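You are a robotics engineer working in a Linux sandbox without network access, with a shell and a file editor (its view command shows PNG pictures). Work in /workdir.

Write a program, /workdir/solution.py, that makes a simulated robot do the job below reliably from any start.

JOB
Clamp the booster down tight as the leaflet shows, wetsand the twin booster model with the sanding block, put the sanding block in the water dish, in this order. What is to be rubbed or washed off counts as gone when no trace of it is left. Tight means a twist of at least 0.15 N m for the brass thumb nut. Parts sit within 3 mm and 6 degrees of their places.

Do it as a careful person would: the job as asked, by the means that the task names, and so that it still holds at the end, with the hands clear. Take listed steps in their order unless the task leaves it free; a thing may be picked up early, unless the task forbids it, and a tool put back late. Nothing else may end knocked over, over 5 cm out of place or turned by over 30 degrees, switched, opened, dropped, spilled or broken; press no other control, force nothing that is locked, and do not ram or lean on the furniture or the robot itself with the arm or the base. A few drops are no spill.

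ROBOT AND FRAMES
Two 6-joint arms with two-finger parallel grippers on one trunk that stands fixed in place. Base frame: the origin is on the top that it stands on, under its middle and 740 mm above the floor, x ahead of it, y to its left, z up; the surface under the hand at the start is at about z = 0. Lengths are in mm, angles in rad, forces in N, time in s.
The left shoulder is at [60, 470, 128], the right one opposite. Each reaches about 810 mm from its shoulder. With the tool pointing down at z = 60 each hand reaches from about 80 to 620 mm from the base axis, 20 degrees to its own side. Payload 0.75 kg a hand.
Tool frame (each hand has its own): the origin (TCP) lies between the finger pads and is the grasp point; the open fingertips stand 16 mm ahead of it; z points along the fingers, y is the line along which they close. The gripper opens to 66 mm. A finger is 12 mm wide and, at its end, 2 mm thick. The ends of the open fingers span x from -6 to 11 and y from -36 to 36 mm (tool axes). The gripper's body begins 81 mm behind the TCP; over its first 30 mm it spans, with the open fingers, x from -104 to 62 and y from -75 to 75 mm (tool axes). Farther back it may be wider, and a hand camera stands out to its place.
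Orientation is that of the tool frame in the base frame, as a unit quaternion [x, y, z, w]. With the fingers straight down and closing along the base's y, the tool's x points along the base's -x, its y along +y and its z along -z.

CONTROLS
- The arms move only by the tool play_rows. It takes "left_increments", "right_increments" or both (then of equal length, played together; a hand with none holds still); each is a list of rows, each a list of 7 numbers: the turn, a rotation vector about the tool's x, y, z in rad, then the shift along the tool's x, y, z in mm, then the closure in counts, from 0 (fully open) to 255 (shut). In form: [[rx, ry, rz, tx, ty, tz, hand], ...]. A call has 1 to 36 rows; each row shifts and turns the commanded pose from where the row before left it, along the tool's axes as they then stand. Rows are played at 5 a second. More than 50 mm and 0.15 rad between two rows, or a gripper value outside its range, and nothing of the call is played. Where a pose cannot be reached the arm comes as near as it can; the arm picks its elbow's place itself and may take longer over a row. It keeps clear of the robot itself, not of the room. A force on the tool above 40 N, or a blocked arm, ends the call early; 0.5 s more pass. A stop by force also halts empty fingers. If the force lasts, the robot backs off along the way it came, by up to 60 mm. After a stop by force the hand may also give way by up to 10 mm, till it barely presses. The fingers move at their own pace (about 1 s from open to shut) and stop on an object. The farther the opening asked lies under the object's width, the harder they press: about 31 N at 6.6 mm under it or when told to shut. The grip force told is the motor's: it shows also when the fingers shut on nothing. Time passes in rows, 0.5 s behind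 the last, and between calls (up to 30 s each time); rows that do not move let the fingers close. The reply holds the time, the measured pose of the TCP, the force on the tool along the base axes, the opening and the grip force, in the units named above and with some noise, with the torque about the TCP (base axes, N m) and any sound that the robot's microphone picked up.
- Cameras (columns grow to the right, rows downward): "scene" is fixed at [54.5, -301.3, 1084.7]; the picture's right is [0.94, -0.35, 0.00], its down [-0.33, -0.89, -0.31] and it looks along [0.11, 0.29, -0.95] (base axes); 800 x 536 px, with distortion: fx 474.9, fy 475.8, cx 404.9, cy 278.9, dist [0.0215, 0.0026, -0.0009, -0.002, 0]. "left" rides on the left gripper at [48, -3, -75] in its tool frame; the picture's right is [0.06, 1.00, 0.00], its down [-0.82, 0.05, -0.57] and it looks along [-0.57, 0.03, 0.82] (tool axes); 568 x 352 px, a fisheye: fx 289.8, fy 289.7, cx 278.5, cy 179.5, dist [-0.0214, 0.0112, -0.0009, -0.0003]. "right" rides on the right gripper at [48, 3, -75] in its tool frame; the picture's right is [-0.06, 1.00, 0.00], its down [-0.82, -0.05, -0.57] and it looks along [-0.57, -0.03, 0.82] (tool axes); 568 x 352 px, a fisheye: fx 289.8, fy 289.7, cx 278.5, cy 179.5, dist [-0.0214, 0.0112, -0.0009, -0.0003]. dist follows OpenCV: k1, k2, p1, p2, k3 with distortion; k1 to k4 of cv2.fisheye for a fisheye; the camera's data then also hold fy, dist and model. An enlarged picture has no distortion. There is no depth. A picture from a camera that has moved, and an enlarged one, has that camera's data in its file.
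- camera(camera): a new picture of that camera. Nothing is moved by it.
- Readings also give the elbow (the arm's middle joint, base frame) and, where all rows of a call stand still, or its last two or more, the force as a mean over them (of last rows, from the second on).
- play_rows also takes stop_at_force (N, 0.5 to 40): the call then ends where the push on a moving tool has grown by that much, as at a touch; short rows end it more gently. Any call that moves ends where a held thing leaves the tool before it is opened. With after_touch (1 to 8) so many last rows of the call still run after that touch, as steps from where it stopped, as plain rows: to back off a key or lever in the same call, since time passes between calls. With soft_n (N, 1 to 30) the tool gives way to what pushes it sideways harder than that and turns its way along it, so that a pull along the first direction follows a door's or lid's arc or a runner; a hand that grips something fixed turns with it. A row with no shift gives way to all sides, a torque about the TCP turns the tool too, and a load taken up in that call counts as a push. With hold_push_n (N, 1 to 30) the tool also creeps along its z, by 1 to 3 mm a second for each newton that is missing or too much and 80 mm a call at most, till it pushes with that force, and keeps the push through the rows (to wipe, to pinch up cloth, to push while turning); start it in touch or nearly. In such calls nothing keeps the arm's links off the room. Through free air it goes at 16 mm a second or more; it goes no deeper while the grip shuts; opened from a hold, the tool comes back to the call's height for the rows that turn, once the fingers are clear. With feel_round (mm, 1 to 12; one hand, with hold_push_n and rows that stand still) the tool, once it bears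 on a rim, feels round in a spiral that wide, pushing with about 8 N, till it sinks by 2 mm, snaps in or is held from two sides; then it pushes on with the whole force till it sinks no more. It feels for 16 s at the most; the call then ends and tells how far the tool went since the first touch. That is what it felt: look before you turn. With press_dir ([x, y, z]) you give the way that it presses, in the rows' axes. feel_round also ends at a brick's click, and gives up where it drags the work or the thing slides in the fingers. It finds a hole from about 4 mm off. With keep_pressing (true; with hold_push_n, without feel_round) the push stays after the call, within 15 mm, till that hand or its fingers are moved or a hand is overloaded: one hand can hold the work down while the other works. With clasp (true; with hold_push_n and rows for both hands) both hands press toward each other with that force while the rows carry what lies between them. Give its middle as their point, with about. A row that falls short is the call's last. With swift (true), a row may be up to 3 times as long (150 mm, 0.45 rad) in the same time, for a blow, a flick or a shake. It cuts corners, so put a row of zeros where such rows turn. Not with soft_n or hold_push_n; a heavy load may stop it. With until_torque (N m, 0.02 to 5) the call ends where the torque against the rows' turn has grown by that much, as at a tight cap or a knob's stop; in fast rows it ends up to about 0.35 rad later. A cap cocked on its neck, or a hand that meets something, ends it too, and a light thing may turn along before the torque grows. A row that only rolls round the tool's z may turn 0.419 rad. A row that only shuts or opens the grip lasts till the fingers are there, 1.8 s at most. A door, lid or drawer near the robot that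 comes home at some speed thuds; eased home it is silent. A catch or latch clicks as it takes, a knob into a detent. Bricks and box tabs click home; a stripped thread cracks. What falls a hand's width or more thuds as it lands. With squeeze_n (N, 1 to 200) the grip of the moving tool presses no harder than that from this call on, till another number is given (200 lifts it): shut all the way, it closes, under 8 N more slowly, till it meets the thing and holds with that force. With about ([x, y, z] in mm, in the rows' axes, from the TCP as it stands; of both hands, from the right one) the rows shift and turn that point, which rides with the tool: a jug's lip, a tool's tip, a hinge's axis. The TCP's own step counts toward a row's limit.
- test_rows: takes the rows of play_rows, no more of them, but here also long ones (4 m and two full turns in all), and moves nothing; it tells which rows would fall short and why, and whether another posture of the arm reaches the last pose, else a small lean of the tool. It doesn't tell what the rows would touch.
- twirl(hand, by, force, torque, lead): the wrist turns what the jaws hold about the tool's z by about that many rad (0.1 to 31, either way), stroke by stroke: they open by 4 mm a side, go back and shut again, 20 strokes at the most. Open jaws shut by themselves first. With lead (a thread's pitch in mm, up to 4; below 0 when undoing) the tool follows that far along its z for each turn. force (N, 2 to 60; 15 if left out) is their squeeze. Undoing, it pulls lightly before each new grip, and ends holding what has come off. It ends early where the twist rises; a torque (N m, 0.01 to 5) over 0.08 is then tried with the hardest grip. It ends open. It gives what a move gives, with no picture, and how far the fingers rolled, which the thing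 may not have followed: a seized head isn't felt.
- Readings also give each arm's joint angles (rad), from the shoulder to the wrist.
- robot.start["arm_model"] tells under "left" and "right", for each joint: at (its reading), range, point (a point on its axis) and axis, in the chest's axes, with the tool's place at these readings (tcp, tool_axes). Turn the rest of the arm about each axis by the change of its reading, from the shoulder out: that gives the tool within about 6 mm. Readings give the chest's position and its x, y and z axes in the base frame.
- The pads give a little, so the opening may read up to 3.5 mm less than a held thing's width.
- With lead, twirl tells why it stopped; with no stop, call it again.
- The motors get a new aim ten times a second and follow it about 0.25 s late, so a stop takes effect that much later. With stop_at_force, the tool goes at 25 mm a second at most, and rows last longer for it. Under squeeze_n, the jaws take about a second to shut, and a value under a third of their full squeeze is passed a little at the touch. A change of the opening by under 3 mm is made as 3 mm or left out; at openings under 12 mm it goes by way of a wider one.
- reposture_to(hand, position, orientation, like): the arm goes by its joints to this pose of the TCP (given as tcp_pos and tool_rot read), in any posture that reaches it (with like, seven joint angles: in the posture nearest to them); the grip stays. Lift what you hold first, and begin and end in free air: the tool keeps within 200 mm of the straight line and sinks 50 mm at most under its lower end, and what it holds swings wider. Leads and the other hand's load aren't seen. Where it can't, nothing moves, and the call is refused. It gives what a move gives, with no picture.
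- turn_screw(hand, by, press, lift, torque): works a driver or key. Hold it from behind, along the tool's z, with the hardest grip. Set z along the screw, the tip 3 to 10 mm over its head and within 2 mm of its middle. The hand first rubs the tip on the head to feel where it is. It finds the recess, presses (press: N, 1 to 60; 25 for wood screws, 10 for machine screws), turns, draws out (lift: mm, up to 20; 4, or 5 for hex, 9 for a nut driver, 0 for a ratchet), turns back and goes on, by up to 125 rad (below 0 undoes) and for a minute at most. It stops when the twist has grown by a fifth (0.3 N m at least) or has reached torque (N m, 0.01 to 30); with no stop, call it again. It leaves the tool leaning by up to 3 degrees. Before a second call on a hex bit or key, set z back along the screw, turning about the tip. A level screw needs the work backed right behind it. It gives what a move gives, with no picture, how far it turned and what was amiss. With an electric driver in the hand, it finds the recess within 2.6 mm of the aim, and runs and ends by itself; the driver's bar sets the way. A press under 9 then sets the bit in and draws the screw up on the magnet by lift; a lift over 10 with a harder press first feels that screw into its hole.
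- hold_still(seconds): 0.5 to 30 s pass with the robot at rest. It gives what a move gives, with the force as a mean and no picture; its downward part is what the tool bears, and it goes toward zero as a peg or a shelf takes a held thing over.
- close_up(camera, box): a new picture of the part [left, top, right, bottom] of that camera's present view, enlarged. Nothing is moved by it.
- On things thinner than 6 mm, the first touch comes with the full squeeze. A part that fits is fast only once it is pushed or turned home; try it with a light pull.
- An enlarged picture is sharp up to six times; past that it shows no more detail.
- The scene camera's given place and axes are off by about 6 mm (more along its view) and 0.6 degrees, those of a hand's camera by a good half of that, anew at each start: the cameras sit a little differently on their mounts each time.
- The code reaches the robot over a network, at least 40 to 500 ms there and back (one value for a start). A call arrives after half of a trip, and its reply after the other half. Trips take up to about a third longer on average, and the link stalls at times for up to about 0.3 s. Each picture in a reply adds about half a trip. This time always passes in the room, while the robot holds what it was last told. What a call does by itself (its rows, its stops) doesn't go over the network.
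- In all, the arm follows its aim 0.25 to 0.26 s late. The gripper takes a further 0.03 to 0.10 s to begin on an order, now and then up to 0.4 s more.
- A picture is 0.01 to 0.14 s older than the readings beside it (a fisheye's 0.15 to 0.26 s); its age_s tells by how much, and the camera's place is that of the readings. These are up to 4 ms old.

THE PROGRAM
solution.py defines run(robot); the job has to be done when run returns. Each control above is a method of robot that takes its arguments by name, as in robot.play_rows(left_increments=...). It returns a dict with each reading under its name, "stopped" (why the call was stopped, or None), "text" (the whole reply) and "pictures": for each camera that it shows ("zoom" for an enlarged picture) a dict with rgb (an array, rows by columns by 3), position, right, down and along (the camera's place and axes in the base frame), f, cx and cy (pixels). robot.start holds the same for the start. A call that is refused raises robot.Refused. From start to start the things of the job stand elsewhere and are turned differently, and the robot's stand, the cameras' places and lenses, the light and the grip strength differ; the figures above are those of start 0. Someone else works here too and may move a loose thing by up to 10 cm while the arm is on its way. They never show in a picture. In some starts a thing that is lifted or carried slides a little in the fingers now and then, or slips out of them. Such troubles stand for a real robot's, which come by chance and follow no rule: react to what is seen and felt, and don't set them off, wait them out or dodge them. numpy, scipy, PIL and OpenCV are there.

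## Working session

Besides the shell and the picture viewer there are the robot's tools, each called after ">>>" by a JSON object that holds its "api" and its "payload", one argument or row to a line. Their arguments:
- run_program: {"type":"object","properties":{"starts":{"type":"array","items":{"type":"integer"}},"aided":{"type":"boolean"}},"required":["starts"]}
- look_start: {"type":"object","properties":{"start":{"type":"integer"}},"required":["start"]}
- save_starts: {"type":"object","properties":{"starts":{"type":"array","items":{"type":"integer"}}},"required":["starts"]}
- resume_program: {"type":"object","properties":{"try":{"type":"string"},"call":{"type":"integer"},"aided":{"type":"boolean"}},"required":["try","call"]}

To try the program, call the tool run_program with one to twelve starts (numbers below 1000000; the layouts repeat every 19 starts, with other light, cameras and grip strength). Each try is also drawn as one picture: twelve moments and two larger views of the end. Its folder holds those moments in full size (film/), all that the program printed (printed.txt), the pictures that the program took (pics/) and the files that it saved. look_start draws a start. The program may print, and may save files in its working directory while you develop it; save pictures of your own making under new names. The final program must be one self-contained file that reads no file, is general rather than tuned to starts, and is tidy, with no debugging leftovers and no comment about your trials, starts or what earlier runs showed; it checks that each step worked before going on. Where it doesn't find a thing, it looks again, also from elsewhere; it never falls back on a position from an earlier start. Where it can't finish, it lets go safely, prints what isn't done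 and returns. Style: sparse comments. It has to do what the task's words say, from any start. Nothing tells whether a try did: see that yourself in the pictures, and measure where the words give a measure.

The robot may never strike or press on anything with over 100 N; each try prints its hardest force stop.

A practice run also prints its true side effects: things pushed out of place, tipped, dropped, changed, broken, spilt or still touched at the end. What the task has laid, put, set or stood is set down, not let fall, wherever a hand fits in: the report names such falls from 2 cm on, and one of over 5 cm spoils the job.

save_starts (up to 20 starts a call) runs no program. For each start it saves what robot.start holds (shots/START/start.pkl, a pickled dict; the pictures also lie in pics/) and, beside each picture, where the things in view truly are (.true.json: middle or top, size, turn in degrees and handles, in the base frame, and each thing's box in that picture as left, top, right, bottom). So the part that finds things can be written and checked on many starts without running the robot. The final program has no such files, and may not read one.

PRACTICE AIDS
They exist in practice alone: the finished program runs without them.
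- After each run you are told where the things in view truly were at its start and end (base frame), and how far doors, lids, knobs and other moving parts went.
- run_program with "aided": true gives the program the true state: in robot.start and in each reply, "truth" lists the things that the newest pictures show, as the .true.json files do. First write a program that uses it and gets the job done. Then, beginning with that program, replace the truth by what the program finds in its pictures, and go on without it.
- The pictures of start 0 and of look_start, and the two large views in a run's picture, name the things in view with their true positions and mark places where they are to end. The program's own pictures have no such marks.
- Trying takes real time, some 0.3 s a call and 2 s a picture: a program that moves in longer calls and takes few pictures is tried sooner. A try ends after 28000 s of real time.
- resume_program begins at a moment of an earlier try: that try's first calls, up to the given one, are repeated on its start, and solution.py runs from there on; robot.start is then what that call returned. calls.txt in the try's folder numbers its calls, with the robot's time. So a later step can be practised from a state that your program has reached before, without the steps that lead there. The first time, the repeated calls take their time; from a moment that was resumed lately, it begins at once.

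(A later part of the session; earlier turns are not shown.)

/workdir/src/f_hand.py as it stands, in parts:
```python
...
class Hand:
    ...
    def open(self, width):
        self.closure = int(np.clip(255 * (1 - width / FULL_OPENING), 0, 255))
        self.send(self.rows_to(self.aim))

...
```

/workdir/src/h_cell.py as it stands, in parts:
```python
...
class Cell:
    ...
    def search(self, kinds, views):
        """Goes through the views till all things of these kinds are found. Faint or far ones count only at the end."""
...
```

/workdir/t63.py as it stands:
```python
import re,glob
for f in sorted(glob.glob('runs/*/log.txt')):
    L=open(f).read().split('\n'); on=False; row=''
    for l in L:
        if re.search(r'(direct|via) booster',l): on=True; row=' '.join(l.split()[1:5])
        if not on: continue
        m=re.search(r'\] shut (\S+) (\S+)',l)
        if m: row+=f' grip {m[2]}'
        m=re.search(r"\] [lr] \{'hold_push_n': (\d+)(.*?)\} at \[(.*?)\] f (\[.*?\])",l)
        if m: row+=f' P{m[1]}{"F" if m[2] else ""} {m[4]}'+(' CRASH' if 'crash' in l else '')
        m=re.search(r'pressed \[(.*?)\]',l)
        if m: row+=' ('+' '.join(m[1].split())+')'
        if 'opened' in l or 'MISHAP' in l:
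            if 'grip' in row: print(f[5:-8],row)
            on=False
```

>>> {"api": "run_program", "payload": {
  "starts": [424,425,426,427,428,429,430,431,432,433,434,435]
}}

```text
start 424: the program ran to its end; ended at 2119 s after 1013 calls; force stops 0; side effects: none; picture: runs/053_start424/film.png
truly, at the start (base frame, mm): cradle plate middle [281.0, -225.0, 51.0], turned -171.0 degrees; twin booster model middle [425.0, 100.0, 24.0], turned -90.0 degrees; blue saddle middle [316.0, 83.0, 19.0], turned 131.0 degrees; blue saddle middle [117.0, -54.0, 11.0], turned 175.0 degrees; blue saddle middle [142.0, 180.0, 11.0], turned 151.0 degrees; orange clamp bar middle [288.0, 207.0, 19.0], turned -143.0 degrees; orange clamp bar middle [180.0, 245.0, 15.0], turned -89.0 degrees; brass thumb nut middle [469.0, -208.0, 16.0], turned 69.0 degrees; brass thumb nut middle [487.0, -438.0, 16.0], turned -52.0 degrees; sanding block middle [70.0, -287.0, 12.0], turned 52.0 degrees; wet dish top [275.0, -460.0, 13.0], turned -90.0 degrees; sanding board middle [360.0, -150.0, 4.0], turned -90.0 degrees; cradle leaflet middle [637.0, -169.0, 133.0], turned -88.0 degrees; water dish middle [275.0, -460.0, 24.0], turned -90.0 degrees; folded blue t-shirt middle [387.0, 440.0, 31.0], turned -89.0 degrees; folded blue t-shirt middle [397.0, 444.0, 10.0], turned -91.0 degrees
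truly, at the end (base frame, mm): cradle plate middle [274.0, -234.0, 51.0], turned -168.0 degrees; twin booster model middle [275.0, -234.0, 52.0], turned 12.0 degrees; blue saddle middle [182.0, -254.0, 32.0], turned -168.0 degrees; blue saddle middle [274.0, -234.0, 33.0], turned -168.0 degrees; blue saddle middle [366.0, -214.0, 34.0], turned 12.0 degrees; orange clamp bar middle [182.0, -254.0, 68.0], turned 12.0 degrees; orange clamp bar middle [365.0, -213.0, 70.0], turned -168.0 degrees; brass thumb nut middle [181.0, -254.0, 86.0], turned -28.0 degrees; brass thumb nut middle [365.0, -214.0, 88.0], turned -113.0 degrees; sanding block middle [274.0, -459.0, 25.0], turned -30.0 degrees; wet dish top [275.0, -460.0, 13.0], turned -90.0 degrees; water dish middle [275.0, -460.0, 24.0], turned -90.0 degrees; folded blue t-shirt middle [387.0, 440.0, 31.0], turned -89.0 degrees; folded blue t-shirt middle [397.0, 444.0, 10.0], turned -91.0 degrees; sanding board middle [360.0, -150.0, 4.0], turned -90.0 degrees
fitting a bar: the bar does not go down to its seat

start 425: the program ran to its end; ended at 1587 s after 796 calls; force stops 0; side effects: none; picture: runs/053_start425/film.png
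truly, at the start (base frame, mm): cradle plate middle [310.0, -150.0, 52.0], turned -90.0 degrees; twin booster model middle [425.0, 100.0, 24.0], turned -90.0 degrees; blue saddle middle [330.0, 40.0, 19.0], turned 39.0 degrees; blue saddle middle [197.0, -47.0, 18.0], turned -118.0 degrees; blue saddle middle [208.0, 87.0, 19.0], turned 53.0 degrees; orange clamp bar middle [209.0, 158.0, 15.0], turned 116.0 degrees; orange clamp bar middle [233.0, 243.0, 15.0], turned -33.0 degrees; brass thumb nut middle [507.0, -119.0, 16.0], turned -86.0 degrees; brass thumb nut middle [363.0, -455.0, 16.0], turned -4.0 degrees; sanding block middle [311.0, -380.0, 20.0], turned -129.0 degrees; wet dish top [158.0, -295.0, 9.0], turned -95.0 degrees; sanding board middle [360.0, -150.0, 4.0], turned -90.0 degrees; water dish middle [157.0, -295.0, 20.0], turned -95.0 degrees; folded blue t-shirt middle [387.0, 440.0, 31.0], turned -89.0 degrees; cradle leaflet middle [641.0, -199.0, 133.0], turned -90.0 degrees; folded blue t-shirt middle [397.0, 444.0, 10.0], turned -91.0 degrees
truly, at the end (base frame, mm): cradle plate middle [310.0, -150.0, 52.0], turned -90.0 degrees; twin booster model middle [310.0, -152.0, 53.0], turned 90.0 degrees; blue saddle middle [310.0, -244.0, 34.0], turned 90.0 degrees; blue saddle middle [310.0, -150.0, 34.0], turned -90.0 degrees; blue saddle middle [310.0, -56.0, 34.0], turned 90.0 degrees; orange clamp bar middle [310.0, -245.0, 70.0], turned 90.0 degrees; orange clamp bar middle [309.0, -56.0, 70.0], turned -90.0 degrees; brass thumb nut middle [310.0, -244.0, 88.0], turned 104.0 degrees; brass thumb nut middle [310.0, -56.0, 88.0], turned 15.0 degrees; sanding block middle [158.0, -295.0, 21.0], turned -68.0 degrees; wet dish top [157.0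, -295.0, 9.0], turned -95.0 degrees; folded blue t-shirt middle [387.0, 440.0, 31.0], turned -89.0 degrees; folded blue t-shirt middle [397.0, 444.0, 10.0], turned -91.0 degrees; water dish middle [156.0, -295.0, 20.0], turned -95.0 degrees; sanding board middle [360.0, -150.0, 4.0], turned -90.0 degrees

start 426: the program ran to its end; ended at 2467 s after 1109 calls; force stops 0; side effects: none; picture: runs/053_start426/film.png
truly, at the start (base frame, mm): cradle plate middle [316.0, -88.0, 52.0], turned 21.0 degrees; twin booster model middle [425.0, 200.0, 24.0], turned -90.0 degrees; blue saddle middle [127.0, 55.0, 11.0], turned 105.0 degrees; blue saddle middle [311.0, 86.0, 19.0], turned -180.0 degrees; blue saddle middle [194.0, 218.0, 18.0], turned -101.0 degrees; orange clamp bar middle [293.0, 362.0, 15.0], turned 138.0 degrees; orange clamp bar middle [105.0, 277.0, 11.0], turned 180.0 degrees; brass thumb nut middle [444.0, -257.0, 16.0], turned -14.0 degrees; brass thumb nut middle [420.0, -419.0, 16.0], turned 67.0 degrees; sanding block middle [217.0, -253.0, 20.0], turned -107.0 degrees; wet dish top [308.0, -370.0, 13.0], turned -13.0 degrees; sanding board middle [360.0, -50.0, 4.0], turned -90.0 degrees; cradle leaflet middle [635.0, -50.0, 133.0], turned -90.0 degrees; water dish middle [308.0, -370.0, 24.0], turned -13.0 degrees; folded blue t-shirt middle [387.0, 540.0, 31.0], turned -89.0 degrees
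truly, at the end (base frame, mm): cradle plate middle [316.0, -88.0, 52.0], turned 21.0 degrees; twin booster model middle [316.0, -88.0, 53.0], turned -159.0 degrees; blue saddle middle [228.0, -122.0, 34.0], turned -159.0 degrees; blue saddle middle [316.0, -88.0, 34.0], turned -159.0 degrees; blue saddle middle [403.0, -54.0, 34.0], turned -159.0 degrees; orange clamp bar middle [403.0, -55.0, 70.0], turned 21.0 degrees; orange clamp bar middle [229.0, -122.0, 70.0], turned -159.0 degrees; brass thumb nut middle [228.0, -123.0, 88.0], turned -71.0 degrees; brass thumb nut middle [403.0, -54.0, 88.0], turned 17.0 degrees; sanding block middle [306.0, -369.0, 25.0], turned -39.0 degrees; wet dish top [308.0, -370.0, 13.0], turned -13.0 degrees; water dish middle [308.0, -370.0, 24.0], turned -13.0 degrees; folded blue t-shirt middle [387.0, 540.0, 31.0], turned -89.0 degrees; folded blue t-shirt middle [397.0, 545.0, 10.0], turned -91.0 degrees
fitting a saddle: the right arm was stopped: stopped in row 4 (right hand): the held thing left the tool; the commanded pose is now the measured one
fitting a booster: the booster does not go down to its seat
fitting a bar: the bar does not go down to its seat

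start 427: the program ran to its end; ended at 1708 s after 848 calls; force stops 0; side effects: none; picture: runs/053_start427/film.png
truly, at the start (base frame, mm): cradle plate middle [317.0, -89.0, 52.0], turned 150.0 degrees; twin booster model middle [425.0, 200.0, 24.0], turned -90.0 degrees; blue saddle middle [119.0, 130.0, 11.0], turned -24.0 degrees; blue saddle middle [315.0, 175.0, 19.0], turned 101.0 degrees; blue saddle middle [289.0, 341.0, 19.0], turned 93.0 degrees; orange clamp bar middle [185.0, 218.0, 15.0], turned 160.0 degrees; orange clamp bar middle [199.0, 323.0, 15.0], turned 37.0 degrees; brass thumb nut middle [440.0, -264.0, 16.0], turned -71.0 degrees; brass thumb nut middle [373.0, -365.0, 16.0], turned -24.0 degrees; sanding block middle [137.0, -261.0, 12.0], turned 23.0 degrees; wet dish top [254.0, -364.0, 13.0], turned -76.0 degrees; sanding board middle [360.0, -50.0, 4.0], turned -90.0 degrees; water dish middle [254.0, -364.0, 24.0], turned -76.0 degrees; cradle leaflet middle [635.0, -70.0, 133.0], turned -90.0 degrees; folded blue t-shirt middle [387.0, 540.0, 31.0], turned -89.0 degrees
truly, at the end (base frame, mm): cradle plate middle [317.0, -89.0, 52.0], turned 150.0 degrees; twin booster model middle [317.0, -88.0, 53.0], turned 150.0 degrees; blue saddle middle [399.0, -136.0, 34.0], turned -30.0 degrees; blue saddle middle [318.0, -89.0, 34.0], turned -30.0 degrees; blue saddle middle [236.0, -42.0, 34.0], turned 150.0 degrees; orange clamp bar middle [398.0, -135.0, 70.0], turned -30.0 degrees; orange clamp bar middle [236.0, -42.0, 70.0], turned 150.0 degrees; brass thumb nut middle [399.0, -136.0, 88.0], turned -3.0 degrees; brass thumb nut middle [236.0, -42.0, 88.0], turned 45.0 degrees; sanding block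 middle [256.0, -364.0, 25.0], turned 119.0 degrees; wet dish top [254.0, -364.0, 13.0], turned -76.0 degrees; folded blue t-shirt middle [387.0, 540.0, 31.0], turned -89.0 degrees; water dish middle [254.0, -364.0, 24.0], turned -76.0 degrees; folded blue t-shirt middle [397.0, 544.0, 10.0], turned -91.0 degrees

start 428: the program ran to its end; ended at 1844 s after 843 calls; force stops 0; side effects: none; picture: runs/053_start428/film.png
truly, at the start (base frame, mm): cradle plate middle [271.0, -73.0, 52.0], turned 27.0 degrees; twin booster model middle [420.0, 210.0, 24.0], turned -91.0 degrees; blue saddle middle [296.0, 121.0, 19.0], turned -68.0 degrees; blue saddle middle [311.0, 186.0, 19.0], turned -110.0 degrees; blue saddle middle [168.0, 198.0, 11.0], turned -157.0 degrees; orange clamp bar middle [177.0, 338.0, 15.0], turned -81.0 degrees; orange clamp bar middle [61.0, 241.0, 11.0], turned -65.0 degrees; brass thumb nut middle [458.0, -167.0, 16.0], turned 132.0 degrees; brass thumb nut middle [349.0, -391.0, 16.0], turned -13.0 degrees; sanding block middle [274.0, -231.0, 20.0], turned -30.0 degrees; wet dish top [260.0, -347.0, 13.0], turned -91.0 degrees; sanding board middle [350.0, -39.0, 4.0], turned -91.0 degrees; water dish middle [260.0, -347.0, 24.0], turned -91.0 degrees; folded blue t-shirt middle [387.0, 540.0, 31.0], turned -89.0 degrees; cradle leaflet middle [642.0, -39.0, 133.0], turned -89.0 degrees; folded blue t-shirt middle [397.0, 545.0, 10.0], turned -91.0 degrees
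truly, at the end (base frame, mm): cradle plate middle [268.0, -70.0, 52.0], turned 25.0 degrees; twin booster model middle [269.0, -70.0, 53.0], turned 25.0 degrees; blue saddle middle [268.0, -71.0, 34.0], turned -155.0 degrees; blue saddle middle [183.0, -111.0, 34.0], turned -155.0 degrees; blue saddle middle [353.0, -30.0, 34.0], turned -155.0 degrees; orange clamp bar middle [352.0, -29.0, 70.0], turned -154.0 degrees; orange clamp bar middle [183.0, -111.0, 70.0], turned 25.0 degrees; brass thumb nut middle [183.0, -110.0, 88.0], turned 85.0 degrees; brass thumb nut middle [353.0, -30.0, 88.0], turned -45.0 degrees; sanding block middle [259.0, -345.0, 25.0], turned 179.0 degrees; wet dish top [260.0, -348.0, 13.0], turned -91.0 degrees; folded blue t-shirt middle [387.0, 540.0, 31.0], turned -89.0 degrees; water dish middle [260.0, -348.0, 24.0], turned -91.0 degrees; folded blue t-shirt middle [397.0, 545.0, 10.0], turned -91.0 degrees

start 429: the program ran to its end; ended at 1880 s after 870 calls; force stops 0; side effects: none; picture: runs/053_start429/film.png
truly, at the start (base frame, mm): cradle plate middle [308.0, -132.0, 52.0], turned -90.0 degrees; twin booster model middle [421.0, 119.0, 24.0], turned -90.0 degrees; blue saddle middle [292.0, 42.0, 19.0], turned -91.0 degrees; blue saddle middle [162.0, -16.0, 15.0], turned -67.0 degrees; blue saddle middle [184.0, 102.0, 17.0], turned 70.0 degrees; orange clamp bar middle [170.0, 226.0, 15.0], turned 143.0 degrees; orange clamp bar middle [289.0, 238.0, 19.0], turned 120.0 degrees; brass thumb nut middle [488.0, -230.0, 16.0], turned 103.0 degrees; brass thumb nut middle [459.0, -455.0, 16.0], turned -97.0 degrees; sanding block middle [319.0, -319.0, 20.0], turned -4.0 degrees;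 wet dish top [100.0, -243.0, 5.0], turned -147.0 degrees; sanding board middle [358.0, -132.0, 4.0], turned -90.0 degrees; water dish middle [100.0, -243.0, 16.0], turned -147.0 degrees; folded blue t-shirt middle [387.0, 440.0, 31.0], turned -89.0 degrees; cradle leaflet middle [643.0, -175.0, 133.0], turned -90.0 degrees; folded blue t-shirt middle [397.0, 444.0, 10.0], turned -91.0 degrees
truly, at the end (base frame, mm): cradle plate middle [308.0, -132.0, 52.0], turned -90.0 degrees; twin booster model middle [308.0, -131.0, 53.0], turned 90.0 degrees; blue saddle middle [308.0, -132.0, 34.0], turned -90.0 degrees; blue saddle middle [309.0, -227.0, 34.0], turned -90.0 degrees; blue saddle middle [308.0, -38.0, 34.0], turned 90.0 degrees; orange clamp bar middle [307.0, -38.0, 70.0], turned 91.0 degrees; orange clamp bar middle [309.0, -226.0, 70.0], turned 88.0 degrees; brass thumb nut middle [308.0, -226.0, 88.0], turned 78.0 degrees; brass thumb nut middle [307.0, -38.0, 88.0], turned -75.0 degrees; sanding block middle [101.0, -244.0, 17.0], turned 114.0 degrees; wet dish top [100.0, -243.0, 5.0], turned -147.0 degrees; folded blue t-shirt middle [387.0, 440.0, 31.0], turned -89.0 degrees; folded blue t-shirt middle [397.0, 444.0, 10.0], turned -91.0 degrees; water dish middle [100.0, -243.0, 16.0], turned -147.0 degrees; sanding board middle [358.0, -132.0, 4.0], turned -90.0 degrees
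fitting a booster: the booster does not go down to its seat

start 430: the program ran to its end; ended at 1777 s after 800 calls; force stops 0; side effects: none; picture: runs/053_start430/film.png
truly, at the start (base frame, mm): cradle plate middle [274.0, -123.0, 51.0], turned 168.0 degrees; twin booster model middle [425.0, 200.0, 24.0], turned -90.0 degrees; blue saddle middle [324.0, 42.0, 19.0], turned -100.0 degrees; blue saddle middle [136.0, 120.0, 11.0], turned -151.0 degrees; blue saddle middle [297.0, 305.0, 19.0], turned -72.0 degrees; orange clamp bar middle [228.0, 342.0, 15.0], turned 2.0 degrees; orange clamp bar middle [44.0, 231.0, 11.0], turned -149.0 degrees; brass thumb nut middle [457.0, -104.0, 16.0], turned -19.0 degrees; brass thumb nut middle [417.0, -379.0, 16.0], turned 78.0 degrees; sanding block middle [325.0, -245.0, 20.0], turned -175.0 degrees; wet dish top [256.0, -368.0, 13.0], turned -173.0 degrees; sanding board middle [360.0, -50.0, 4.0], turned -90.0 degrees; water dish middle [256.0, -368.0, 24.0], turned -173.0 degrees; cradle leaflet middle [635.0, -50.0, 133.0], turned -90.0 degrees; folded blue t-shirt middle [387.0, 540.0, 31.0], turned -89.0 degrees; folded blue t-shirt middle [397.0, 544.0, 10.0], turned -91.0 degrees
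truly, at the end (base frame, mm): cradle plate middle [273.0, -124.0, 51.0], turned 168.0 degrees; twin booster model middle [274.0, -125.0, 52.0], turned -12.0 degrees; blue saddle middle [273.0, -125.0, 33.0], turned 168.0 degrees; blue saddle middle [365.0, -144.0, 34.0], turned 168.0 degrees; blue saddle middle [181.0, -105.0, 32.0], turned -12.0 degrees; orange clamp bar middle [180.0, -104.0, 68.0], turned 169.0 degrees; orange clamp bar middle [364.0, -144.0, 70.0], turned 168.0 degrees; brass thumb nut middle [364.0, -144.0, 88.0], turned 71.0 degrees; brass thumb nut middle [180.0, -105.0, 86.0], turned 161.0 degrees; sanding block middle [254.0, -368.0, 25.0], turned 139.0 degrees; wet dish top [256.0, -368.0, 13.0], turned -173.0 degrees; folded blue t-shirt middle [387.0, 540.0, 31.0], turned -89.0 degrees; water dish middle [256.0, -368.0, 24.0], turned -173.0 degrees; folded blue t-shirt middle [397.0, 544.0, 10.0], turned -91.0 degrees

start 431: the program ran to its end; ended at 2424 s after 1018 calls; force stops 0; side effects: none; picture: runs/053_start431/film.png
truly, at the start (base frame, mm): cradle plate middle [310.0, 0.0, 52.0], turned -90.0 degrees; twin booster model middle [425.0, 250.0, 24.0], turned -90.0 degrees; blue saddle middle [173.0, -108.0, 15.0], turned -101.0 degrees; blue saddle middle [91.0, 170.0, 11.0], turned 87.0 degrees; blue saddle middle [265.0, 274.0, 19.0], turned -90.0 degrees; orange clamp bar middle [137.0, 266.0, 11.0], turned 128.0 degrees; orange clamp bar middle [265.0, 342.0, 19.0], turned 118.0 degrees; brass thumb nut middle [442.0, -109.0, 16.0], turned 141.0 degrees; brass thumb nut middle [400.0, -368.0, 16.0], turned -55.0 degrees; sanding block middle [191.0, 96.0, 18.0], turned -49.0 degrees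; wet dish top [238.0, -262.0, 13.0], turned 140.0 degrees; sanding board middle [360.0, 0.0, 4.0], turned -90.0 degrees; water dish middle [238.0, -262.0, 24.0], turned 140.0 degrees; cradle leaflet middle [642.0, 1.0, 133.0], turned -91.0 degrees; folded blue t-shirt middle [387.0, 590.0, 31.0], turned -89.0 degrees; folded blue t-shirt middle [397.0, 595.0, 10.0], turned -91.0 degrees
truly, at the end (base frame, mm): cradle plate middle [310.0, -1.0, 52.0], turned -90.0 degrees; twin booster model middle [311.0, -2.0, 53.0], turned -90.0 degrees; blue saddle middle [311.0, 0.0, 34.0], turned -90.0 degrees; blue saddle middle [310.0, -95.0, 34.0], turned -90.0 degrees; blue saddle middle [311.0, 93.0, 34.0], turned -90.0 degrees; orange clamp bar middle [310.0, -94.0, 70.0], turned 90.0 degrees; orange clamp bar middle [310.0, 93.0, 70.0], turned 90.0 degrees; brass thumb nut middle [310.0, -95.0, 88.0], turned 122.0 degrees; brass thumb nut middle [310.0, 93.0, 88.0], turned -31.0 degrees; sanding block middle [239.0, -261.0, 25.0], turned -102.0 degrees; wet dish top [238.0, -262.0, 13.0], turned 140.0 degrees; folded blue t-shirt middle [387.0, 590.0, 31.0], turned -89.0 degrees; folded blue t-shirt middle [397.0, 595.0, 10.0], turned -91.0 degrees; water dish middle [238.0, -262.0, 24.0], turned 140.0 degrees
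fitting a saddle: the left arm was stopped: stopped in row 4 (left hand): the held thing left the tool; the commanded pose is now the measured one
fitting a booster: the booster does not go down to its seat

start 432: the program ran to its end; ended at 1794 s after 825 calls; force stops 0; side effects: none; picture: runs/053_start432/film.png
truly, at the start (base frame, mm): cradle plate middle [269.0, -61.0, 52.0], turned -149.0 degrees; twin booster model middle [425.0, 200.0, 24.0], turned -90.0 degrees; blue saddle middle [277.0, 109.0, 19.0], turned 90.0 degrees; blue saddle middle [265.0, 174.0, 19.0], turned -89.0 degrees; blue saddle middle [265.0, 224.0, 19.0], turned -90.0 degrees; orange clamp bar middle [122.0, 219.0, 11.0], turned -100.0 degrees; orange clamp bar middle [234.0, 300.0, 19.0], turned -124.0 degrees; brass thumb nut middle [348.0, -215.0, 16.0], turned 173.0 degrees; brass thumb nut middle [400.0, -394.0, 16.0], turned 26.0 degrees; sanding block middle [316.0, -265.0, 20.0], turned 159.0 degrees; wet dish top [216.0, -325.0, 13.0], turned 84.0 degrees; sanding board middle [360.0, -50.0, 4.0], turned -90.0 degrees; cradle leaflet middle [634.0, -70.0, 133.0], turned -90.0 degrees; water dish middle [216.0, -325.0, 24.0], turned 84.0 degrees; folded blue t-shirt middle [387.0, 540.0, 31.0], turned -89.0 degrees; folded blue t-shirt middle [397.0, 545.0, 10.0], turned -91.0 degrees
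truly, at the end (base frame, mm): cradle plate middle [269.0, -61.0, 52.0], turned -150.0 degrees; twin booster model middle [268.0, -62.0, 53.0], turned -150.0 degrees; blue saddle middle [269.0, -62.0, 34.0], turned 30.0 degrees; blue saddle middle [188.0, -110.0, 34.0], turned 30.0 degrees; blue saddle middle [350.0, -14.0, 34.0], turned -150.0 degrees; orange clamp bar middle [188.0, -109.0, 70.0], turned -149.0 degrees; orange clamp bar middle [349.0, -14.0, 70.0], turned -149.0 degrees; brass thumb nut middle [188.0, -109.0, 88.0], turned 80.0 degrees; brass thumb nut middle [350.0, -14.0, 88.0], turned 4.0 degrees; sanding block middle [214.0, -324.0, 25.0], turned -178.0 degrees; wet dish top [216.0, -325.0, 13.0], turned 84.0 degrees; folded blue t-shirt middle [387.0, 540.0, 31.0], turned -89.0 degrees; folded blue t-shirt middle [397.0, 545.0, 10.0], turned -91.0 degrees; water dish middle [216.0, -325.0, 24.0], turned 84.0 degrees
fitting a nut: the right arm was stopped: stopped in row 4 (right hand): the held thing left the tool; the commanded pose is now the measured one

start 433: the program ran to its end; ended at 1986 s after 934 calls; force stops 0; side effects: none; picture: runs/053_start433/film.png
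truly, at the start (base frame, mm): cradle plate middle [296.0, -70.0, 52.0], turned -90.0 degrees; twin booster model middle [425.0, 200.0, 24.0], turned -90.0 degrees; blue saddle middle [166.0, 77.0, 15.0], turned 72.0 degrees; blue saddle middle [309.0, 207.0, 19.0], turned 169.0 degrees; blue saddle middle [148.0, 229.0, 11.0], turned -95.0 degrees; orange clamp bar middle [213.0, 281.0, 15.0], turned -102.0 degrees; orange clamp bar middle [177.0, 347.0, 11.0], turned 121.0 degrees; brass thumb nut middle [429.0, -29.0, 16.0], turned -1.0 degrees; brass thumb nut middle [438.0, -322.0, 16.0], turned -7.0 degrees; sanding block middle [185.0, -164.0, 17.0], turned -33.0 degrees; wet dish top [167.0, -295.0, 10.0], turned 163.0 degrees; sanding board middle [360.0, -50.0, 4.0], turned -90.0 degrees; water dish middle [165.0, -295.0, 21.0], turned 163.0 degrees; cradle leaflet middle [643.0, 13.0, 133.0], turned -91.0 degrees; folded blue t-shirt middle [387.0, 540.0, 31.0], turned -89.0 degrees
truly, at the end (base frame, mm): cradle plate middle [296.0, -70.0, 52.0], turned -90.0 degrees; twin booster model middle [296.0, -72.0, 53.0], turned 90.0 degrees; blue saddle middle [296.0, -71.0, 34.0], turned 90.0 degrees; blue saddle middle [296.0, -164.0, 34.0], turned 90.0 degrees; blue saddle middle [297.0, 23.0, 34.0], turned 90.0 degrees; orange clamp bar middle [296.0, -164.0, 70.0], turned -90.0 degrees; orange clamp bar middle [296.0, 23.0, 70.0], turned 90.0 degrees; brass thumb nut middle [296.0, -164.0, 88.0], turned -2.0 degrees; brass thumb nut middle [296.0, 24.0, 88.0], turned 4.0 degrees; sanding block middle [163.0, -297.0, 21.0], turned -82.0 degrees; wet dish top [165.0, -295.0, 9.0], turned 163.0 degrees; folded blue t-shirt middle [387.0, 540.0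, 31.0], turned -89.0 degrees; folded blue t-shirt middle [397.0, 544.0, 10.0], turned -91.0 degrees; water dish middle [164.0, -295.0, 21.0], turned 163.0 degrees

start 434: the program ran to its end; ended at 1923 s after 857 calls; force stops 0; side effects: none; picture: runs/053_start434/film.png
truly, at the start (base frame, mm): cradle plate middle [288.0, -71.0, 51.0], turned 167.0 degrees; twin booster model middle [425.0, 200.0, 24.0], turned -90.0 degrees; blue saddle middle [87.0, 129.0, 11.0], turned -134.0 degrees; blue saddle middle [274.0, 165.0, 19.0], turned 90.0 degrees; blue saddle middle [255.0, 272.0, 19.0], turned 73.0 degrees; orange clamp bar middle [156.0, 203.0, 11.0], turned -86.0 degrees; orange clamp bar middle [281.0, 363.0, 15.0], turned -159.0 degrees; brass thumb nut middle [499.0, -203.0, 16.0], turned 3.0 degrees; brass thumb nut middle [461.0, -362.0, 16.0], turned 179.0 degrees; sanding block middle [177.0, 69.0, 16.0], turned 145.0 degrees; wet dish top [275.0, -360.0, 13.0], turned -90.0 degrees; sanding board middle [360.0, -50.0, 4.0], turned -90.0 degrees; folded blue t-shirt middle [387.0, 540.0, 31.0], turned -89.0 degrees; folded blue t-shirt middle [397.0, 544.0, 10.0], turned -91.0 degrees; cradle leaflet middle [640.0, -62.0, 133.0], turned -91.0 degrees; water dish middle [275.0, -360.0, 24.0], turned -90.0 degrees
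truly, at the end (base frame, mm): cradle plate middle [286.0, -72.0, 51.0], turned 167.0 degrees; twin booster model middle [285.0, -71.0, 52.0], turned 167.0 degrees; blue saddle middle [378.0, -93.0, 34.0], turned 167.0 degrees; blue saddle middle [286.0, -72.0, 33.0], turned 167.0 degrees; blue saddle middle [195.0, -50.0, 32.0], turned -13.0 degrees; orange clamp bar middle [377.0, -93.0, 70.0], turned -12.0 degrees; orange clamp bar middle [194.0, -50.0, 68.0], turned -13.0 degrees; brass thumb nut middle [377.0, -93.0, 88.0], turned 92.0 degrees; brass thumb nut middle [194.0, -51.0, 86.0], turned -72.0 degrees; sanding block middle [276.0, -361.0, 25.0], turned 130.0 degrees; wet dish top [275.0, -360.0, 13.0], turned -90.0 degrees; folded blue t-shirt middle [387.0, 540.0, 31.0], turned -89.0 degrees; water dish middle [275.0, -360.0, 24.0], turned -90.0 degrees; folded blue t-shirt middle [397.0, 544.0, 10.0], turned -91.0 degrees

start 435: the program ran to its end; ended at 1829 s after 895 calls; force stops 0; side effects: none; picture: runs/053_start435/film.png
truly, at the start (base frame, mm): cradle plate middle [310.0, -50.0, 52.0], turned -90.0 degrees; twin booster model middle [425.0, 200.0, 24.0], turned -90.0 degrees; blue saddle middle [100.0, 73.0, 11.0], turned 124.0 degrees; blue saddle middle [265.0, 174.0, 19.0], turned -89.0 degrees; blue saddle middle [189.0, 355.0, 11.0], turned -25.0 degrees; orange clamp bar middle [156.0, 193.0, 11.0], turned -48.0 degrees; orange clamp bar middle [296.0, 301.0, 19.0], turned 41.0 degrees; brass thumb nut middle [483.0, -207.0, 16.0], turned -84.0 degrees; brass thumb nut middle [438.0, -385.0, 16.0], turned -176.0 degrees; sanding block middle [269.0, -257.0, 20.0], turned 106.0 degrees; wet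 dish top [166.0, -256.0, 10.0], turned 177.0 degrees; sanding board middle [360.0, -50.0, 4.0], turned -90.0 degrees; cradle leaflet middle [641.0, -28.0, 133.0], turned -91.0 degrees; water dish middle [165.0, -256.0, 21.0], turned 177.0 degrees; folded blue t-shirt middle [387.0, 540.0, 31.0], turned -89.0 degrees; folded blue t-shirt middle [397.0, 545.0, 10.0], turned -91.0 degrees
truly, at the end (base frame, mm): cradle plate middle [310.0, -50.0, 52.0], turned -90.0 degrees; twin booster model middle [310.0, -50.0, 53.0], turned 90.0 degrees; blue saddle middle [310.0, -144.0, 34.0], turned 90.0 degrees; blue saddle middle [310.0, -51.0, 34.0], turned -90.0 degrees; blue saddle middle [310.0, 43.0, 34.0], turned 90.0 degrees; orange clamp bar middle [310.0, -144.0, 70.0], turned 90.0 degrees; orange clamp bar middle [310.0, 44.0, 70.0], turned 89.0 degrees; brass thumb nut middle [310.0, -144.0, 88.0], turned -106.0 degrees; brass thumb nut middle [310.0, 44.0, 88.0], turned -120.0 degrees; sanding block middle [162.0, -253.0, 21.0], turned 97.0 degrees; wet dish top [164.0, -256.0, 9.0], turned 177.0 degrees; folded blue t-shirt middle [387.0, 540.0, 31.0], turned -89.0 degrees; folded blue t-shirt middle [397.0, 545.0, 10.0], turned -91.0 degrees; water dish middle [163.0, -256.0, 21.0], turned 177.0 degrees
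```

```bash
cd /workdir; python t63.py | grep ^053 | cut -c1-330; python t46.py 053 | cut -c1-220; grep -H "traces" runs/053*/log.txt | cut -c6-140
```

```text
053_start424 direct booster right 20 grip 25.7 P3 [0.0, -1.1, 5.0] (0.2 0.4 7.3 -0.3 -0.2 0.1) P3 [0.3, 0.0, 4.4] (0.2 0.5 7.2 -0.3 -0.2 0.1) P3 [-0.5, -0.5, 6.1] (0.1 0.5 7.2 -0.3 -0.2 0.1)
053_start425 direct booster right 20 grip 21.9 P3 [2.3, 3.5, 9.7] (-0.1 0.7 3.3 -0.3 -0.2 0.2)
053_start426 via booster left 0 grip 23.5 P3 [-2.2, 2.5, 3.0]
053_start426 direct booster right 0 grip 24.4 P3 [2.3, 1.4, 3.3] (1. -0.2 14.6 0.2 -0.2 -0.2) P3 [2.0, 2.1, 3.0] (1. -0.1 8.1 0.2 -0.2 -0.2) P3 [1.3, -0.8, 5.5] (1. -0. 7.9 0.3 -0.3 -0.2) P3 [1.0, 0.7, 5.1] (1. -0. 7.8 0.3 -0.3 -0.2) P3 [0.4, -0.2, 4.1] (1. -0. 7.8 0.3 -0.3 -0.2)
053_start426 direct booster right 10 grip 23.8 P3 [-2.2, -4.0, 1.9] (-0. 0.1 3.9 -0.1 -0.4 0.)
053_start427 direct booster left 10 grip 19.5 P3 [-1.6, 3.7, 1.8] (0.3 0.4 3. -0.3 -0. 0.1)
053_start428 direct booster left 0 grip 22.1 P3 [-0.9, 0.8, 2.4] (-0. -0.8 4. -0.3 -0.1 -0.)
053_start429 direct booster left 20 grip 22.2 P3 [0.6, 2.9, 8.5] (0.6 0.4 9.1 -0.1 -0.1 0.2) P3 [-0.8, 3.8, 6.6] (0.6 0.4 9.1 -0.1 -0.1 0.2) P3 [-0.7, 4.3, 4.4] (0.6 0.4 9.1 -0.1 -0.1 0.2) P3 [-1.1, 4.5, 5.4] (0.6 0.3 9.1 -0.1 -0.1 0.2) P3 [-1.5, 3.0, 5.2] (0.6 0.3 9. -0.1 0.1 0.2)
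053_start429 direct booster right 0 grip 22.3 P3 [0.1, 1.2, 5.8] (0.4 0.8 3.7 -0.1 -0.1 0.1)
053_start430 direct booster left 20 grip 19.3 P3 [-1.6, 6.6, 6.3] (0.4 -0.1 3.9 -0. -0.5 0.)
053_start431 direct booster left 0 grip 29.5 P3 [1.1, -0.8, 5.4] (1.1 -0.2 14.6 -0.3 -0.2 0.4) P3 [-0.4, 0.5, 6.0] (0.9 -0.1 14.2 -0.3 -0.2 0.6) P3 [0.8, -1.3, 5.6] (1. 0. 14.2 -0.1 -0.2 0.6) P3 [0.2, -0.5, 6.0] (0.9 0.2 14.1 -0.1 -0.2 0.6) P3 [0.4, -1.1, 5.0] (0.9 0.3 14. -0.1 -0.2 0.6)
053_start431 direct booster left 0 grip 29.6 P3 [-1.7, 3.8, 5.2] (-1. -0.3 3.3 -0.1 0.1 0.1)
053_start432 direct booster left 0 grip 21.6 P3 [-0.7, 3.3, 4.7] (-0.7 -0.3 3.8 -0.1 -0. -0.)
053_start433 direct booster left -10 grip 19.3 P3 [-0.6, 2.5, 5.9] (-0. -0.2 4. -0.3 -0.2 0.4)
053_start434 direct booster left 0 grip 20.0 P3 [-1.0, 2.7, 1.4] (0.4 -0.5 4.4 -0.5 -0.2 -0.)
053_start435 direct booster left 0 grip 19.4 P3 [-0.5, 0.3, 5.7] (0.9 -1.6 6.5 -0.3 -0.4 -0.1) P3 [0.4, 0.2, 4.0] (1. -1.6 6.3 -0.2 -0.5 -0.1) P3 [1.3, -1.7, 5.9] (1. -1.6 6.2 -0.2 -0.5 -0.1)
053_start424  rp3(-1.2,2.,19.3) rp2(-1.2,2.1,19.3) rFEEL3(-0.3,-1.7,14.1) rp2(-0.3,-1.5,14.1) rFEEL1(-1.,-7.6,11.5) | 5:3N/0mm 10:3N/1mm 14:5N/2mm 19:3N/1mm 24:4N/1mm 29:1N/2mm 34:1N/2mm 36:3N/1mm 39:3N/3mm END 40.1 
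053_start424  rp1(-0.1,2.2,15.8) rp1(-0.,2.3,15.9) rFEEL3(1.3,-2.3,7.3) | 5:4N/0mm 10:3N/1mm 14:2N/0mm 19:1N/0mm 24:2N/2mm 29:3N/1mm 34:3N/1mm 36:1N/1mm 39:1N/1mm END 39.4 
053_start425  rp1(-0.2,1.,10.8) | 5:1N/0mm 10:1N/1mm 14:0N/1mm 19:3N/1mm 24:0N/1mm 29:1N/1mm 34:1N/1mm 36:2N/1mm 39:1N/2mm END 39.9 
053_start425  rp1(0.7,0.3,9.) | 5:2N/0mm 10:1N/1mm 14:1N/1mm 19:5N/1mm 24:2N/1mm 29:1N/1mm 34:3N/1mm 36:5N/1mm 39:2N/3mm END 39.2 
053_start426  rp0(-0.,-0.,5.1) | 5:3N/0mm 10:1N/1mm 14:4N/0mm 19:1N/1mm 24:2N/1mm 29:1N/0mm 34:0N/1mm 36:2N/1mm 39:2N/0mm END 39.2 
053_start426  rp2(1.8,-0.1,5.) | 5:2N/0mm 10:1N/1mm 14:2N/1mm 19:1N/1mm 24:9N/1mm 29:7N/1mm 34:1N/1mm 36:2N/1mm 39:6N/2mm END 39.5 
053_start427  rp1(0.,1.2,14.2) rp3(0.,1.2,14.2) rFEEL2(-0.3,-2.7,5.5) | 5:1N/0mm 10:3N/1mm 14:5N/1mm 19:4N/1mm 24:0N/0mm 29:2N/0mm 34:3N/0mm 36:4N/2mm 39:5N/2mm END 39.8 
053_start427  rp0(-0.6,-0.1,5.6) | 5:4N/0mm 10:1N/0mm 14:4N/0mm 19:1N/1mm 24:4N/1mm 29:1N/1mm 34:4N/1mm 36:2N/2mm 39:7N/2mm END 39.9 
053_start428  rp1(-1.1,1.8,12.4) | 5:2N/0mm 10:1N/2mm 14:2N/2mm 19:0N/1mm 24:4N/1mm 29:3N/1mm 34:1N/1mm 37:1N/1mm 39:2N/1mm END 39.6 
053_start428  rp7(0.3,-0.9,9.6) | 5:4N/0mm 10:1N/0mm 14:2N/0mm 19:6N/2mm 24:6N/2mm 29:4N/0mm 34:4N/1mm 37:2N/2mm 39:2N/4mm END 39.2 
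053_start429  rp1(0.7,-0.4,7.8) | 5:1N/0mm 10:2N/2mm 14:2N/1mm 19:2N/1mm 24:0N/1mm 29:3N/1mm 34:3N/1mm 36:1N/1mm 39:1N/1mm END 40.9 
053_start429  rp1(0.5,0.,6.7) | 5:3N/0mm 10:2N/0mm 14:0N/1mm 19:2N/0mm 24:3N/1mm 29:1N/1mm 34:5N/1mm 36:2N/1mm 39:1N/1mm END 39.6 
053_start430  rp1(0.5,-0.3,6.9) | 5:2N/0mm 10:1N/0mm 14:4N/1mm 19:3N/1mm 24:1N/1mm 29:1N/2mm 34:2N/1mm 36:0N/2mm 39:0N/2mm END 39.2 
053_start430  rp1(-0.,-0.4,9.4) | 5:1N/0mm 10:1N/1mm 14:3N/0mm 19:0N/0mm 24:1N/0mm 29:1N/0mm 34:3N/0mm 36:3N/1mm 39:2N/2mm END 39.3 
053_start431  rp2(0.3,-0.5,7.) | 5:1N/0mm 10:2N/0mm 14:2N/1mm 19:3N/1mm 24:1N/1mm 29:1N/0mm 34:1N/0mm 36:4N/1mm 39:1N/2mm END 39.9 
053_start431  rp0 lp4(-0.5,0.6,6.2) | 5:1N/0mm 10:1N/0mm 14:1N/0mm 19:1N/1mm 24:5N/1mm 29:3N/0mm 34:1N/0mm 36:6N/2mm 39:4N/1mm END 39.3 
053_start432  rp2(-1.7,1.5,8.7) | 5:2N/0mm 10:0N/2mm 14:3N/1mm 19:0N/1mm 24:1N/2mm 29:1N/2mm 34:1N/1mm 36:0N/3mm 39:2N/1mm END 39.9 
053_start432  rp3(0.3,0.3,8.1) | 5:1N/0mm 10:7N/0mm 14:2N/1mm 19:7N/0mm 24:2N/0mm 29:3N/0mm 34:3N/1mm 36:5N/1mm END 38.9 
053_start433  rp1(-0.5,0.3,6.1) | 5:1N/0mm 10:3N/0mm 14:5N/1mm 19:2N/0mm 24:2N/0mm 29:4N/1mm 34:1N/0mm 36:2N/1mm 39:2N/1mm END 39.9 
053_start433  rp4(-0.3,1.,5.3) | 5:4N/0mm 10:8N/3mm 14:7N/2mm 19:6N/2mm 24:3N/1mm 29:1N/2mm 34:6N/1mm 36:2N/2mm 39:6N/3mm END 39.5 
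053_start434  rp1(0.8,-0.3,6.7) | 5:2N/0mm 10:7N/1mm 14:7N/1mm 19:2N/0mm 24:2N/3mm 29:3N/2mm 34:2N/1mm 36:2N/2mm 39:7N/2mm END 39.9 
053_start434  rp1(0.3,-0.5,9.3) | 5:2N/0mm 10:2N/0mm 14:4N/0mm 19:5N/0mm 24:1N/1mm 29:1N/0mm 34:1N/1mm 36:1N/2mm 39:1N/1mm END 39.5 
053_start435  rp1(-1.6,0.7,14.1) rp0(-1.6,0.8,14.) rFEEL1(-0.6,-1.6,5.1) | 5:2N/0mm 10:5N/0mm 14:1N/1mm 19:5N/1mm 24:1N/2mm 29:2N/0mm 34:1N/1mm 36:3N/2mm 39:4N/1mm END 40.0 
053_start435  rp1 lp0(0.1,-0.3,5.6) | 5:4N/0mm 10:1N/0mm 14:2N/0mm 19:1N/1mm 24:6N/0mm 29:2N/1mm 34:1N/0mm 36:0N/1mm END 38.8 
053_start424/log.txt:[1002] traces [[6.0, 4.0, 4.0, 4.0, 7.0], [9.0, 5.0, 4.0, 9.0, 12.0]]
053_start425/log.txt:[785] traces [[8.0, 4.0, 3.0, 5.0, 11.0], [0.0, 10.0, 11.0, 10.0, 10.0]]
053_start426/log.txt:[1098] traces [[3.0, 4.0, 4.0, 3.0, 5.0], [10.0, 6.0, 4.0, 6.0, 16.0]]
053_start427/log.txt:[837] traces [[11.0, 6.0, 0.0, 1.0, 2.0], [6.0, 7.0, 9.0, 21.0, 26.0]]
053_start428/log.txt:[832] traces [[5.0, 3.0, 2.0, 4.0, 6.0], [4.0, 6.0, 12.0, 13.0, 16.0]]
053_start429/log.txt:[859] traces [[5.0, 3.0, 4.0, 6.0, 15.0], [9.0, 7.0, 14.0, 10.0, 12.0]]
053_start430/log.txt:[789] traces [[6.0, 2.0, 3.0, 2.0, 5.0], [25.0, 15.0, 5.0, 8.0, 3.0]]
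053_start431/log.txt:[1007] traces [[1.0, 2.0, 7.0, 8.0, 8.0], [12.0, 10.0, 6.0, 12.0, 36.0]]
053_start432/log.txt:[810] traces [[6.0, 15.0, 25.0, 16.0, 9.0], [15.0, 9.0, 5.0, 8.0, 9.0]]
053_start433/log.txt:[923] traces [[9.0, 3.0, 3.0, 4.0, 8.0], [7.0, 18.0, 11.0, 1.0, 11.0]]
053_start434/log.txt:[846] traces [[10.0, 13.0, 16.0, 4.0, 24.0], [28.0, 7.0, 6.0, 8.0, 16.0]]
053_start435/log.txt:[884] traces [[5.0, 3.0, 3.0, 3.0, 9.0], [8.0, 7.0, 4.0, 6.0, 22.0]]
```

```bash
cd /workdir && for s in 424 426; do echo == $s; n=$(grep -n "bar does not go down" runs/053_start$s/log.txt | head -1 | cut -d: -f1); sed -n "$((n-22)),$((n+12))p" runs/053_start$s/log.txt | cut -c1-250; done
```

```text
== 424
[307] fit bar 0.87/0.67 [244.3  57.5   4.8] ypr[-0.3 -0.7  1. ] moved [ 1.5 -3.5 -0.6]
[309] fit bar 0.84/0.68 [244.3  56.8   3.4] ypr[-0.2 -1.3 -0.4] moved [-0.  -1.4 -4.6]
[315] settle 4 [ 0.2 -1.1 -0.1 -0.2 -0.2  0. ]
[316] r {'stop_at_force': 12} at [244.6  54.8  41.5] f [-0.2, 0.3, 3.5] gap 31.2 
[318] r {'squeeze_n': 200} at [244.1  54.6  37.2] f [-1.9, -5.8, 4.5] gap 12.9 
[318] shut 12.9 33.3 [-0.  -0.5 -1.3]
[321] fit bar 0.84/0.44 hold [ 1.7 -0.2 -0.9  0.1  0.7 -0. ]
[325] fit bar 0.81/0.45 hold [ 1.  -0.3  2.8  0.2 -1.1 -0.1]
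[325] fit plate 0.84/0.23 [ 284.5 -226.6    4. ] ypr[ 9.6 -0.4 -0.4] moved [1.  4.4 1.3]
[327] fit bar 0.81/0.45 hold [ 1.9 -0.   1.6 -0.2 -0.5 -0.1]
[327] fit plate 0.86/0.23 [ 284.7 -226.3    3.1] ypr[ 9.6 -0.4 -0.5] moved [ 0.2  0.4 -0.9]
[332] settle 4 [-0.5  0.9 -0.  -0.   0.1 -0.2]
[333] r {'hold_push_n': 5} at [ 188.7 -235.3  111.2] f [-1.5, -3.8, 6.6] gap 12.9 
[333] pressed [-0.7  0.9 28.3 -0.   0.1 -0.2]
[334] r {'hold_push_n': 5} at [ 188.9 -235.3  111. ] f [-2.0, -3.2, 7.3] gap 12.9 
[334] pressed [-0.6  0.8 28.1 -0.1  0.1 -0.2]
[335] r {'hold_push_n': 5, 'feel_round': 4} at [ 189.3 -237.9  104.2] f [0.0, -2.0, 0.7] gap 12.9 the right tool went since the first touch: [0.6, -2.5, -6.8] stopped in row 6 (right hand): it sank and bears again, or is held from two sides; the comm
[335] pressed [-0.3 -1.9 21.3 -0.3  0.5  0.3]
[336] r {'hold_push_n': 5} at [ 189.3 -237.8  104.1] f [-1.4, -2.7, 4.8] gap 12.9 
[336] pressed [-0.3 -1.8 21.2 -0.3  0.5  0.3]
[337] r {'hold_push_n': 5, 'feel_round': 4} at [ 188.5 -243.7  101.6] f [-0.9, -1.5, 7.3] gap 12.9 the right tool went since the first touch: [-0.7, -5.9, -2.6]
[337] pressed [-0.9 -7.  18.6  0.9  0.1  0.4]
[337] MISHAP fitting a bar Mishap('the bar does not go down to its seat') 
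[346] fit bar 0.80/0.45 hold [ 5.4 -0.   2.1 -0.2  9.1 -0.1]
[348] r {'hold_push_n': 3} at [ 111.8 -194.5   34.3] f [0.1, -0.4, 5.0] gap 12.9 
[348] set down, above by 0.6945077808902482
[349] opened [ 0.5 -0.1 -0.1]
[350] resynced [ 0.4 -0.1  0. ]
[351] rose [-0.   0.1  0.9]
[352] rose [ 0.1 -0.8  0.2]
[357] fit plate 0.67/0.52 [ 283.7 -235.3    1.2] ypr[11.9  0.3  0. ] moved [-1.  -9.1 -1.9]
[361] fit plate 0.64/0.48 [ 279.9 -235.8    3.4] ypr[11.6 -1.  -0.5] moved [-3.8 -0.4  2.2]
[361] direct bar right 0 1.3499999999999233
[366] fit bar 0.89/0.62 [ 112.8 -195.9   -2.5] ypr[-180.    -1.2    1. ] moved [ 0.7  1.1 -3.2]
[368] fit bar 0.86/0.68 [ 112.5 -195.6   -2.6] ypr[-179.9   -1.6    1.1] moved [-0.5  0.8 -2.6]
== 426
[471] fit bar 0.89/0.56 [101.2 276.7   0.4] ypr[-0.5  0.4  0.7] moved [1.3 1.2 0.3]
[473] fit bar 0.86/0.51 [100.4 276.1   0.3] ypr[-0.6  1.9  0.6] moved [-1.  -0.3  0.3]
[476] settle 1 [-0.3 -0.3  0.3 -0.2  0.1  0.3]
[477] l {'stop_at_force': 12} at [100.2 263.2  26.9] f [0.5, -0.1, 2.5] gap 29.9 
[478] l {'squeeze_n': 200} at [100.1 263.2  26.7] f [0.4, -3.4, 4.0] gap 13.0 
[478] shut 13.0 24.2 [-0.5  0.6  1.2]
[481] fit bar 0.80/0.40 hold [ 1.1  0.4  0.3 -0.2 -0.2  0.6]
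[485] fit bar 0.81/0.46 hold [ 1.8  0.  -0.6  0.3  0.3  0.1]
[485] fit plate 0.47/0.18 [312.3 -89.9  11.4] ypr[20.8  0.9  0. ] moved [ 0.3 -0.7  3.1]
[487] fit bar 0.83/0.46 hold [ 1.8  0.1 -0.5  0.2  0.4  0.1]
[487] fit plate 0.52/0.17 [313.1 -89.8  10.8] ypr[21.   0.1  0.2] moved [ 0.7  0.1 -0.6]
[492] settle 4 [-0.1  1.6 -2.   0.6  0.   0. ]
[493] l {'hold_push_n': 5} at [ 230.  -137.2  108.4] f [1.3, -2.2, 13.6] gap 13.0 
[493] pressed [ 0.3  0.9 23.4  0.1 -0.3  0. ]
[494] l {'hold_push_n': 5} at [ 230.2 -137.   107. ] f [-3.2, 9.6, 5.1] gap 13.0 
[494] pressed [ 0.5  1.1 21.9 -0.  -0.3  0. ]
[495] l {'hold_push_n': 5, 'feel_round': 4} at [ 229.5 -135.1   98.5] f [-4.3, 11.9, -4.7] gap 13.0 the left tool went since the first touch: [-0.8, 2.0, -8.1] stopped in row 6 (left hand): it sank and bears again, or is held from two sides; the comm
[495] pressed [-0.3  3.3 13.7  0.8 -0.1  0. ]
[496] l {'hold_push_n': 5} at [ 229.6 -135.4   98.3] f [0.9, -4.6, 11.9] gap 13.0 
[496] pressed [-0.2  2.9 13.4  0.4 -0.2 -0. ]
[497] l {'hold_push_n': 5, 'feel_round': 4} at [ 229.3 -135.5   93.1] f [-2.6, 7.0, -2.2] gap 13.0 the left tool went since the first touch: [-0.1, 0.0, -5.4] stopped in row 6 (left hand): it sank and bears again, or is held from two sides; the comma
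[497] pressed [-0.3  2.3  7.8 -0.8 -0.4 -0.3]
[497] MISHAP fitting a bar Mishap('the bar does not go down to its seat') 
[506] fit bar 0.82/0.40 hold [ 3.3 -0.1 -6.1  0.3 11.9 -0.2]
[508] l {'hold_push_n': 3} at [ 137.4 -142.1   28.3] f [0.5, -2.8, 4.6] gap 13.0 
[508] set down, above by 3.703383105853188
[509] opened [ 0.4  1.1 -2.2]
[510] resynced [ 3.4  2.2 -2.7]
[511] rose [ 2.2  0.8 -4.1]
[512] rose [ 1.4 -1.2  2.5]
[520] fit plate 0.75/0.52 [311.5 -89.6   7.3] ypr[21.2  0.1  0.7] moved [-1.6  0.2 -3.5]
[520] direct bar right 0 2.9499999999998963
[525] fit bar 0.91/0.62 [ 137.6 -128.7   -0.8] ypr[ 0.1  0.6 -0.3] moved [ 0.2  0.4 -4.5]
[527] fit bar 0.89/0.68 [ 137.7 -129.     0.3] ypr[ 0.1  0.4 -0.3] moved [ 0.  -0.1  0.3]
[529] settle 0 [-0.7  0.1 -0.7  0.   0.1 -0.1]
```

```bash
cd /workdir && python - <<'EOF'
import re,glob
for f in sorted(glob.glob('runs/053*/log.txt')):
    out={'l':[],'r':[]};b=[];last=None
    for l in open(f):
        m=re.search(r"\] ([lr]) \{'squeeze_n': ([\d.]+)\}.*gap (\S+)",l)
        if m:
            last=(m[1],float(m[2]))
            if float(m[2])<200: b.append(f"{m[1]}{float(m[2]):.1f}/gap{m[3]}")
        m=re.search(r'\] shut (\S+) (\S+)',l)
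        if m:
            if last[1]==200: out[last[0]].append(float(m[2]))
            else: b.append('-> '+m[2])
    print(f[5:-8],{k:v[:2] for k,v in out.items()},' '.join(b))
EOF
```

```text
053_start424 {'l': [33.0, 32.8], 'r': [32.9, 32.8]} r22.0/gap29.3 r26.2/gap29.3 -> 25.7
053_start425 {'l': [22.1], 'r': [21.9, 21.7]} r22.0/gap29.2 r22.4/gap29.2 -> 21.9
053_start426 {'l': [24.5, 23.8], 'r': [24.1, 24.0]} l22.0/gap29.0 l22.0/gap29.0 -> 23.5 r22.0/gap29.0 r22.0/gap29.0 -> 24.4 r22.0/gap29.0 r22.0/gap29.0 -> 23.8
053_start427 {'l': [33.2, 33.8], 'r': [33.5, 32.7]} l22.0/gap29.4 l24.0/gap29.4 -> 19.5
053_start428 {'l': [22.0, 21.6], 'r': [21.7, 22.2]} l22.0/gap29.2 l22.1/gap29.2 -> 22.1
053_start429 {'l': [22.3, 22.5], 'r': [21.6, 22.1]} l22.0/gap29.4 l22.3/gap29.4 -> 22.2 r22.0/gap29.4 r22.0/gap29.4 -> 22.3
053_start430 {'l': [32.9, 33.3], 'r': [33.1, 33.0]} l22.0/gap29.4 l25.3/gap29.4 -> 19.3
053_start431 {'l': [30.2, 29.8], 'r': [30.3, 29.8]} l22.0/gap29.3 l27.7/gap29.3 -> 29.5 l22.0/gap28.7 l27.3/gap28.4 -> 29.6
053_start432 {'l': [28.0, 28.0], 'r': [27.9, 27.9]} l22.0/gap29.4 l22.6/gap29.4 -> 21.6
053_start433 {'l': [32.7, 32.8], 'r': [32.8, 32.5]} l22.0/gap29.3 l24.3/gap29.3 -> 19.3
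053_start434 {'l': [19.8, 20.3], 'r': [19.3, 20.1]} l22.0/gap29.2 l24.4/gap29.2 -> 20.0
053_start435 {'l': [33.1, 33.4], 'r': [33.3, 33.3]} l22.0/gap29.4 l24.7/gap29.4 -> 19.4
```

```bash
cd /workdir && cat > solution.py <<'EOF'
def run(robot):
    print({k: robot.start[k] for k in ("stopped", "right_finger_gap", "right_grip_force", "right_tcp_pos")})
EOF
```

```text
(no output)
```

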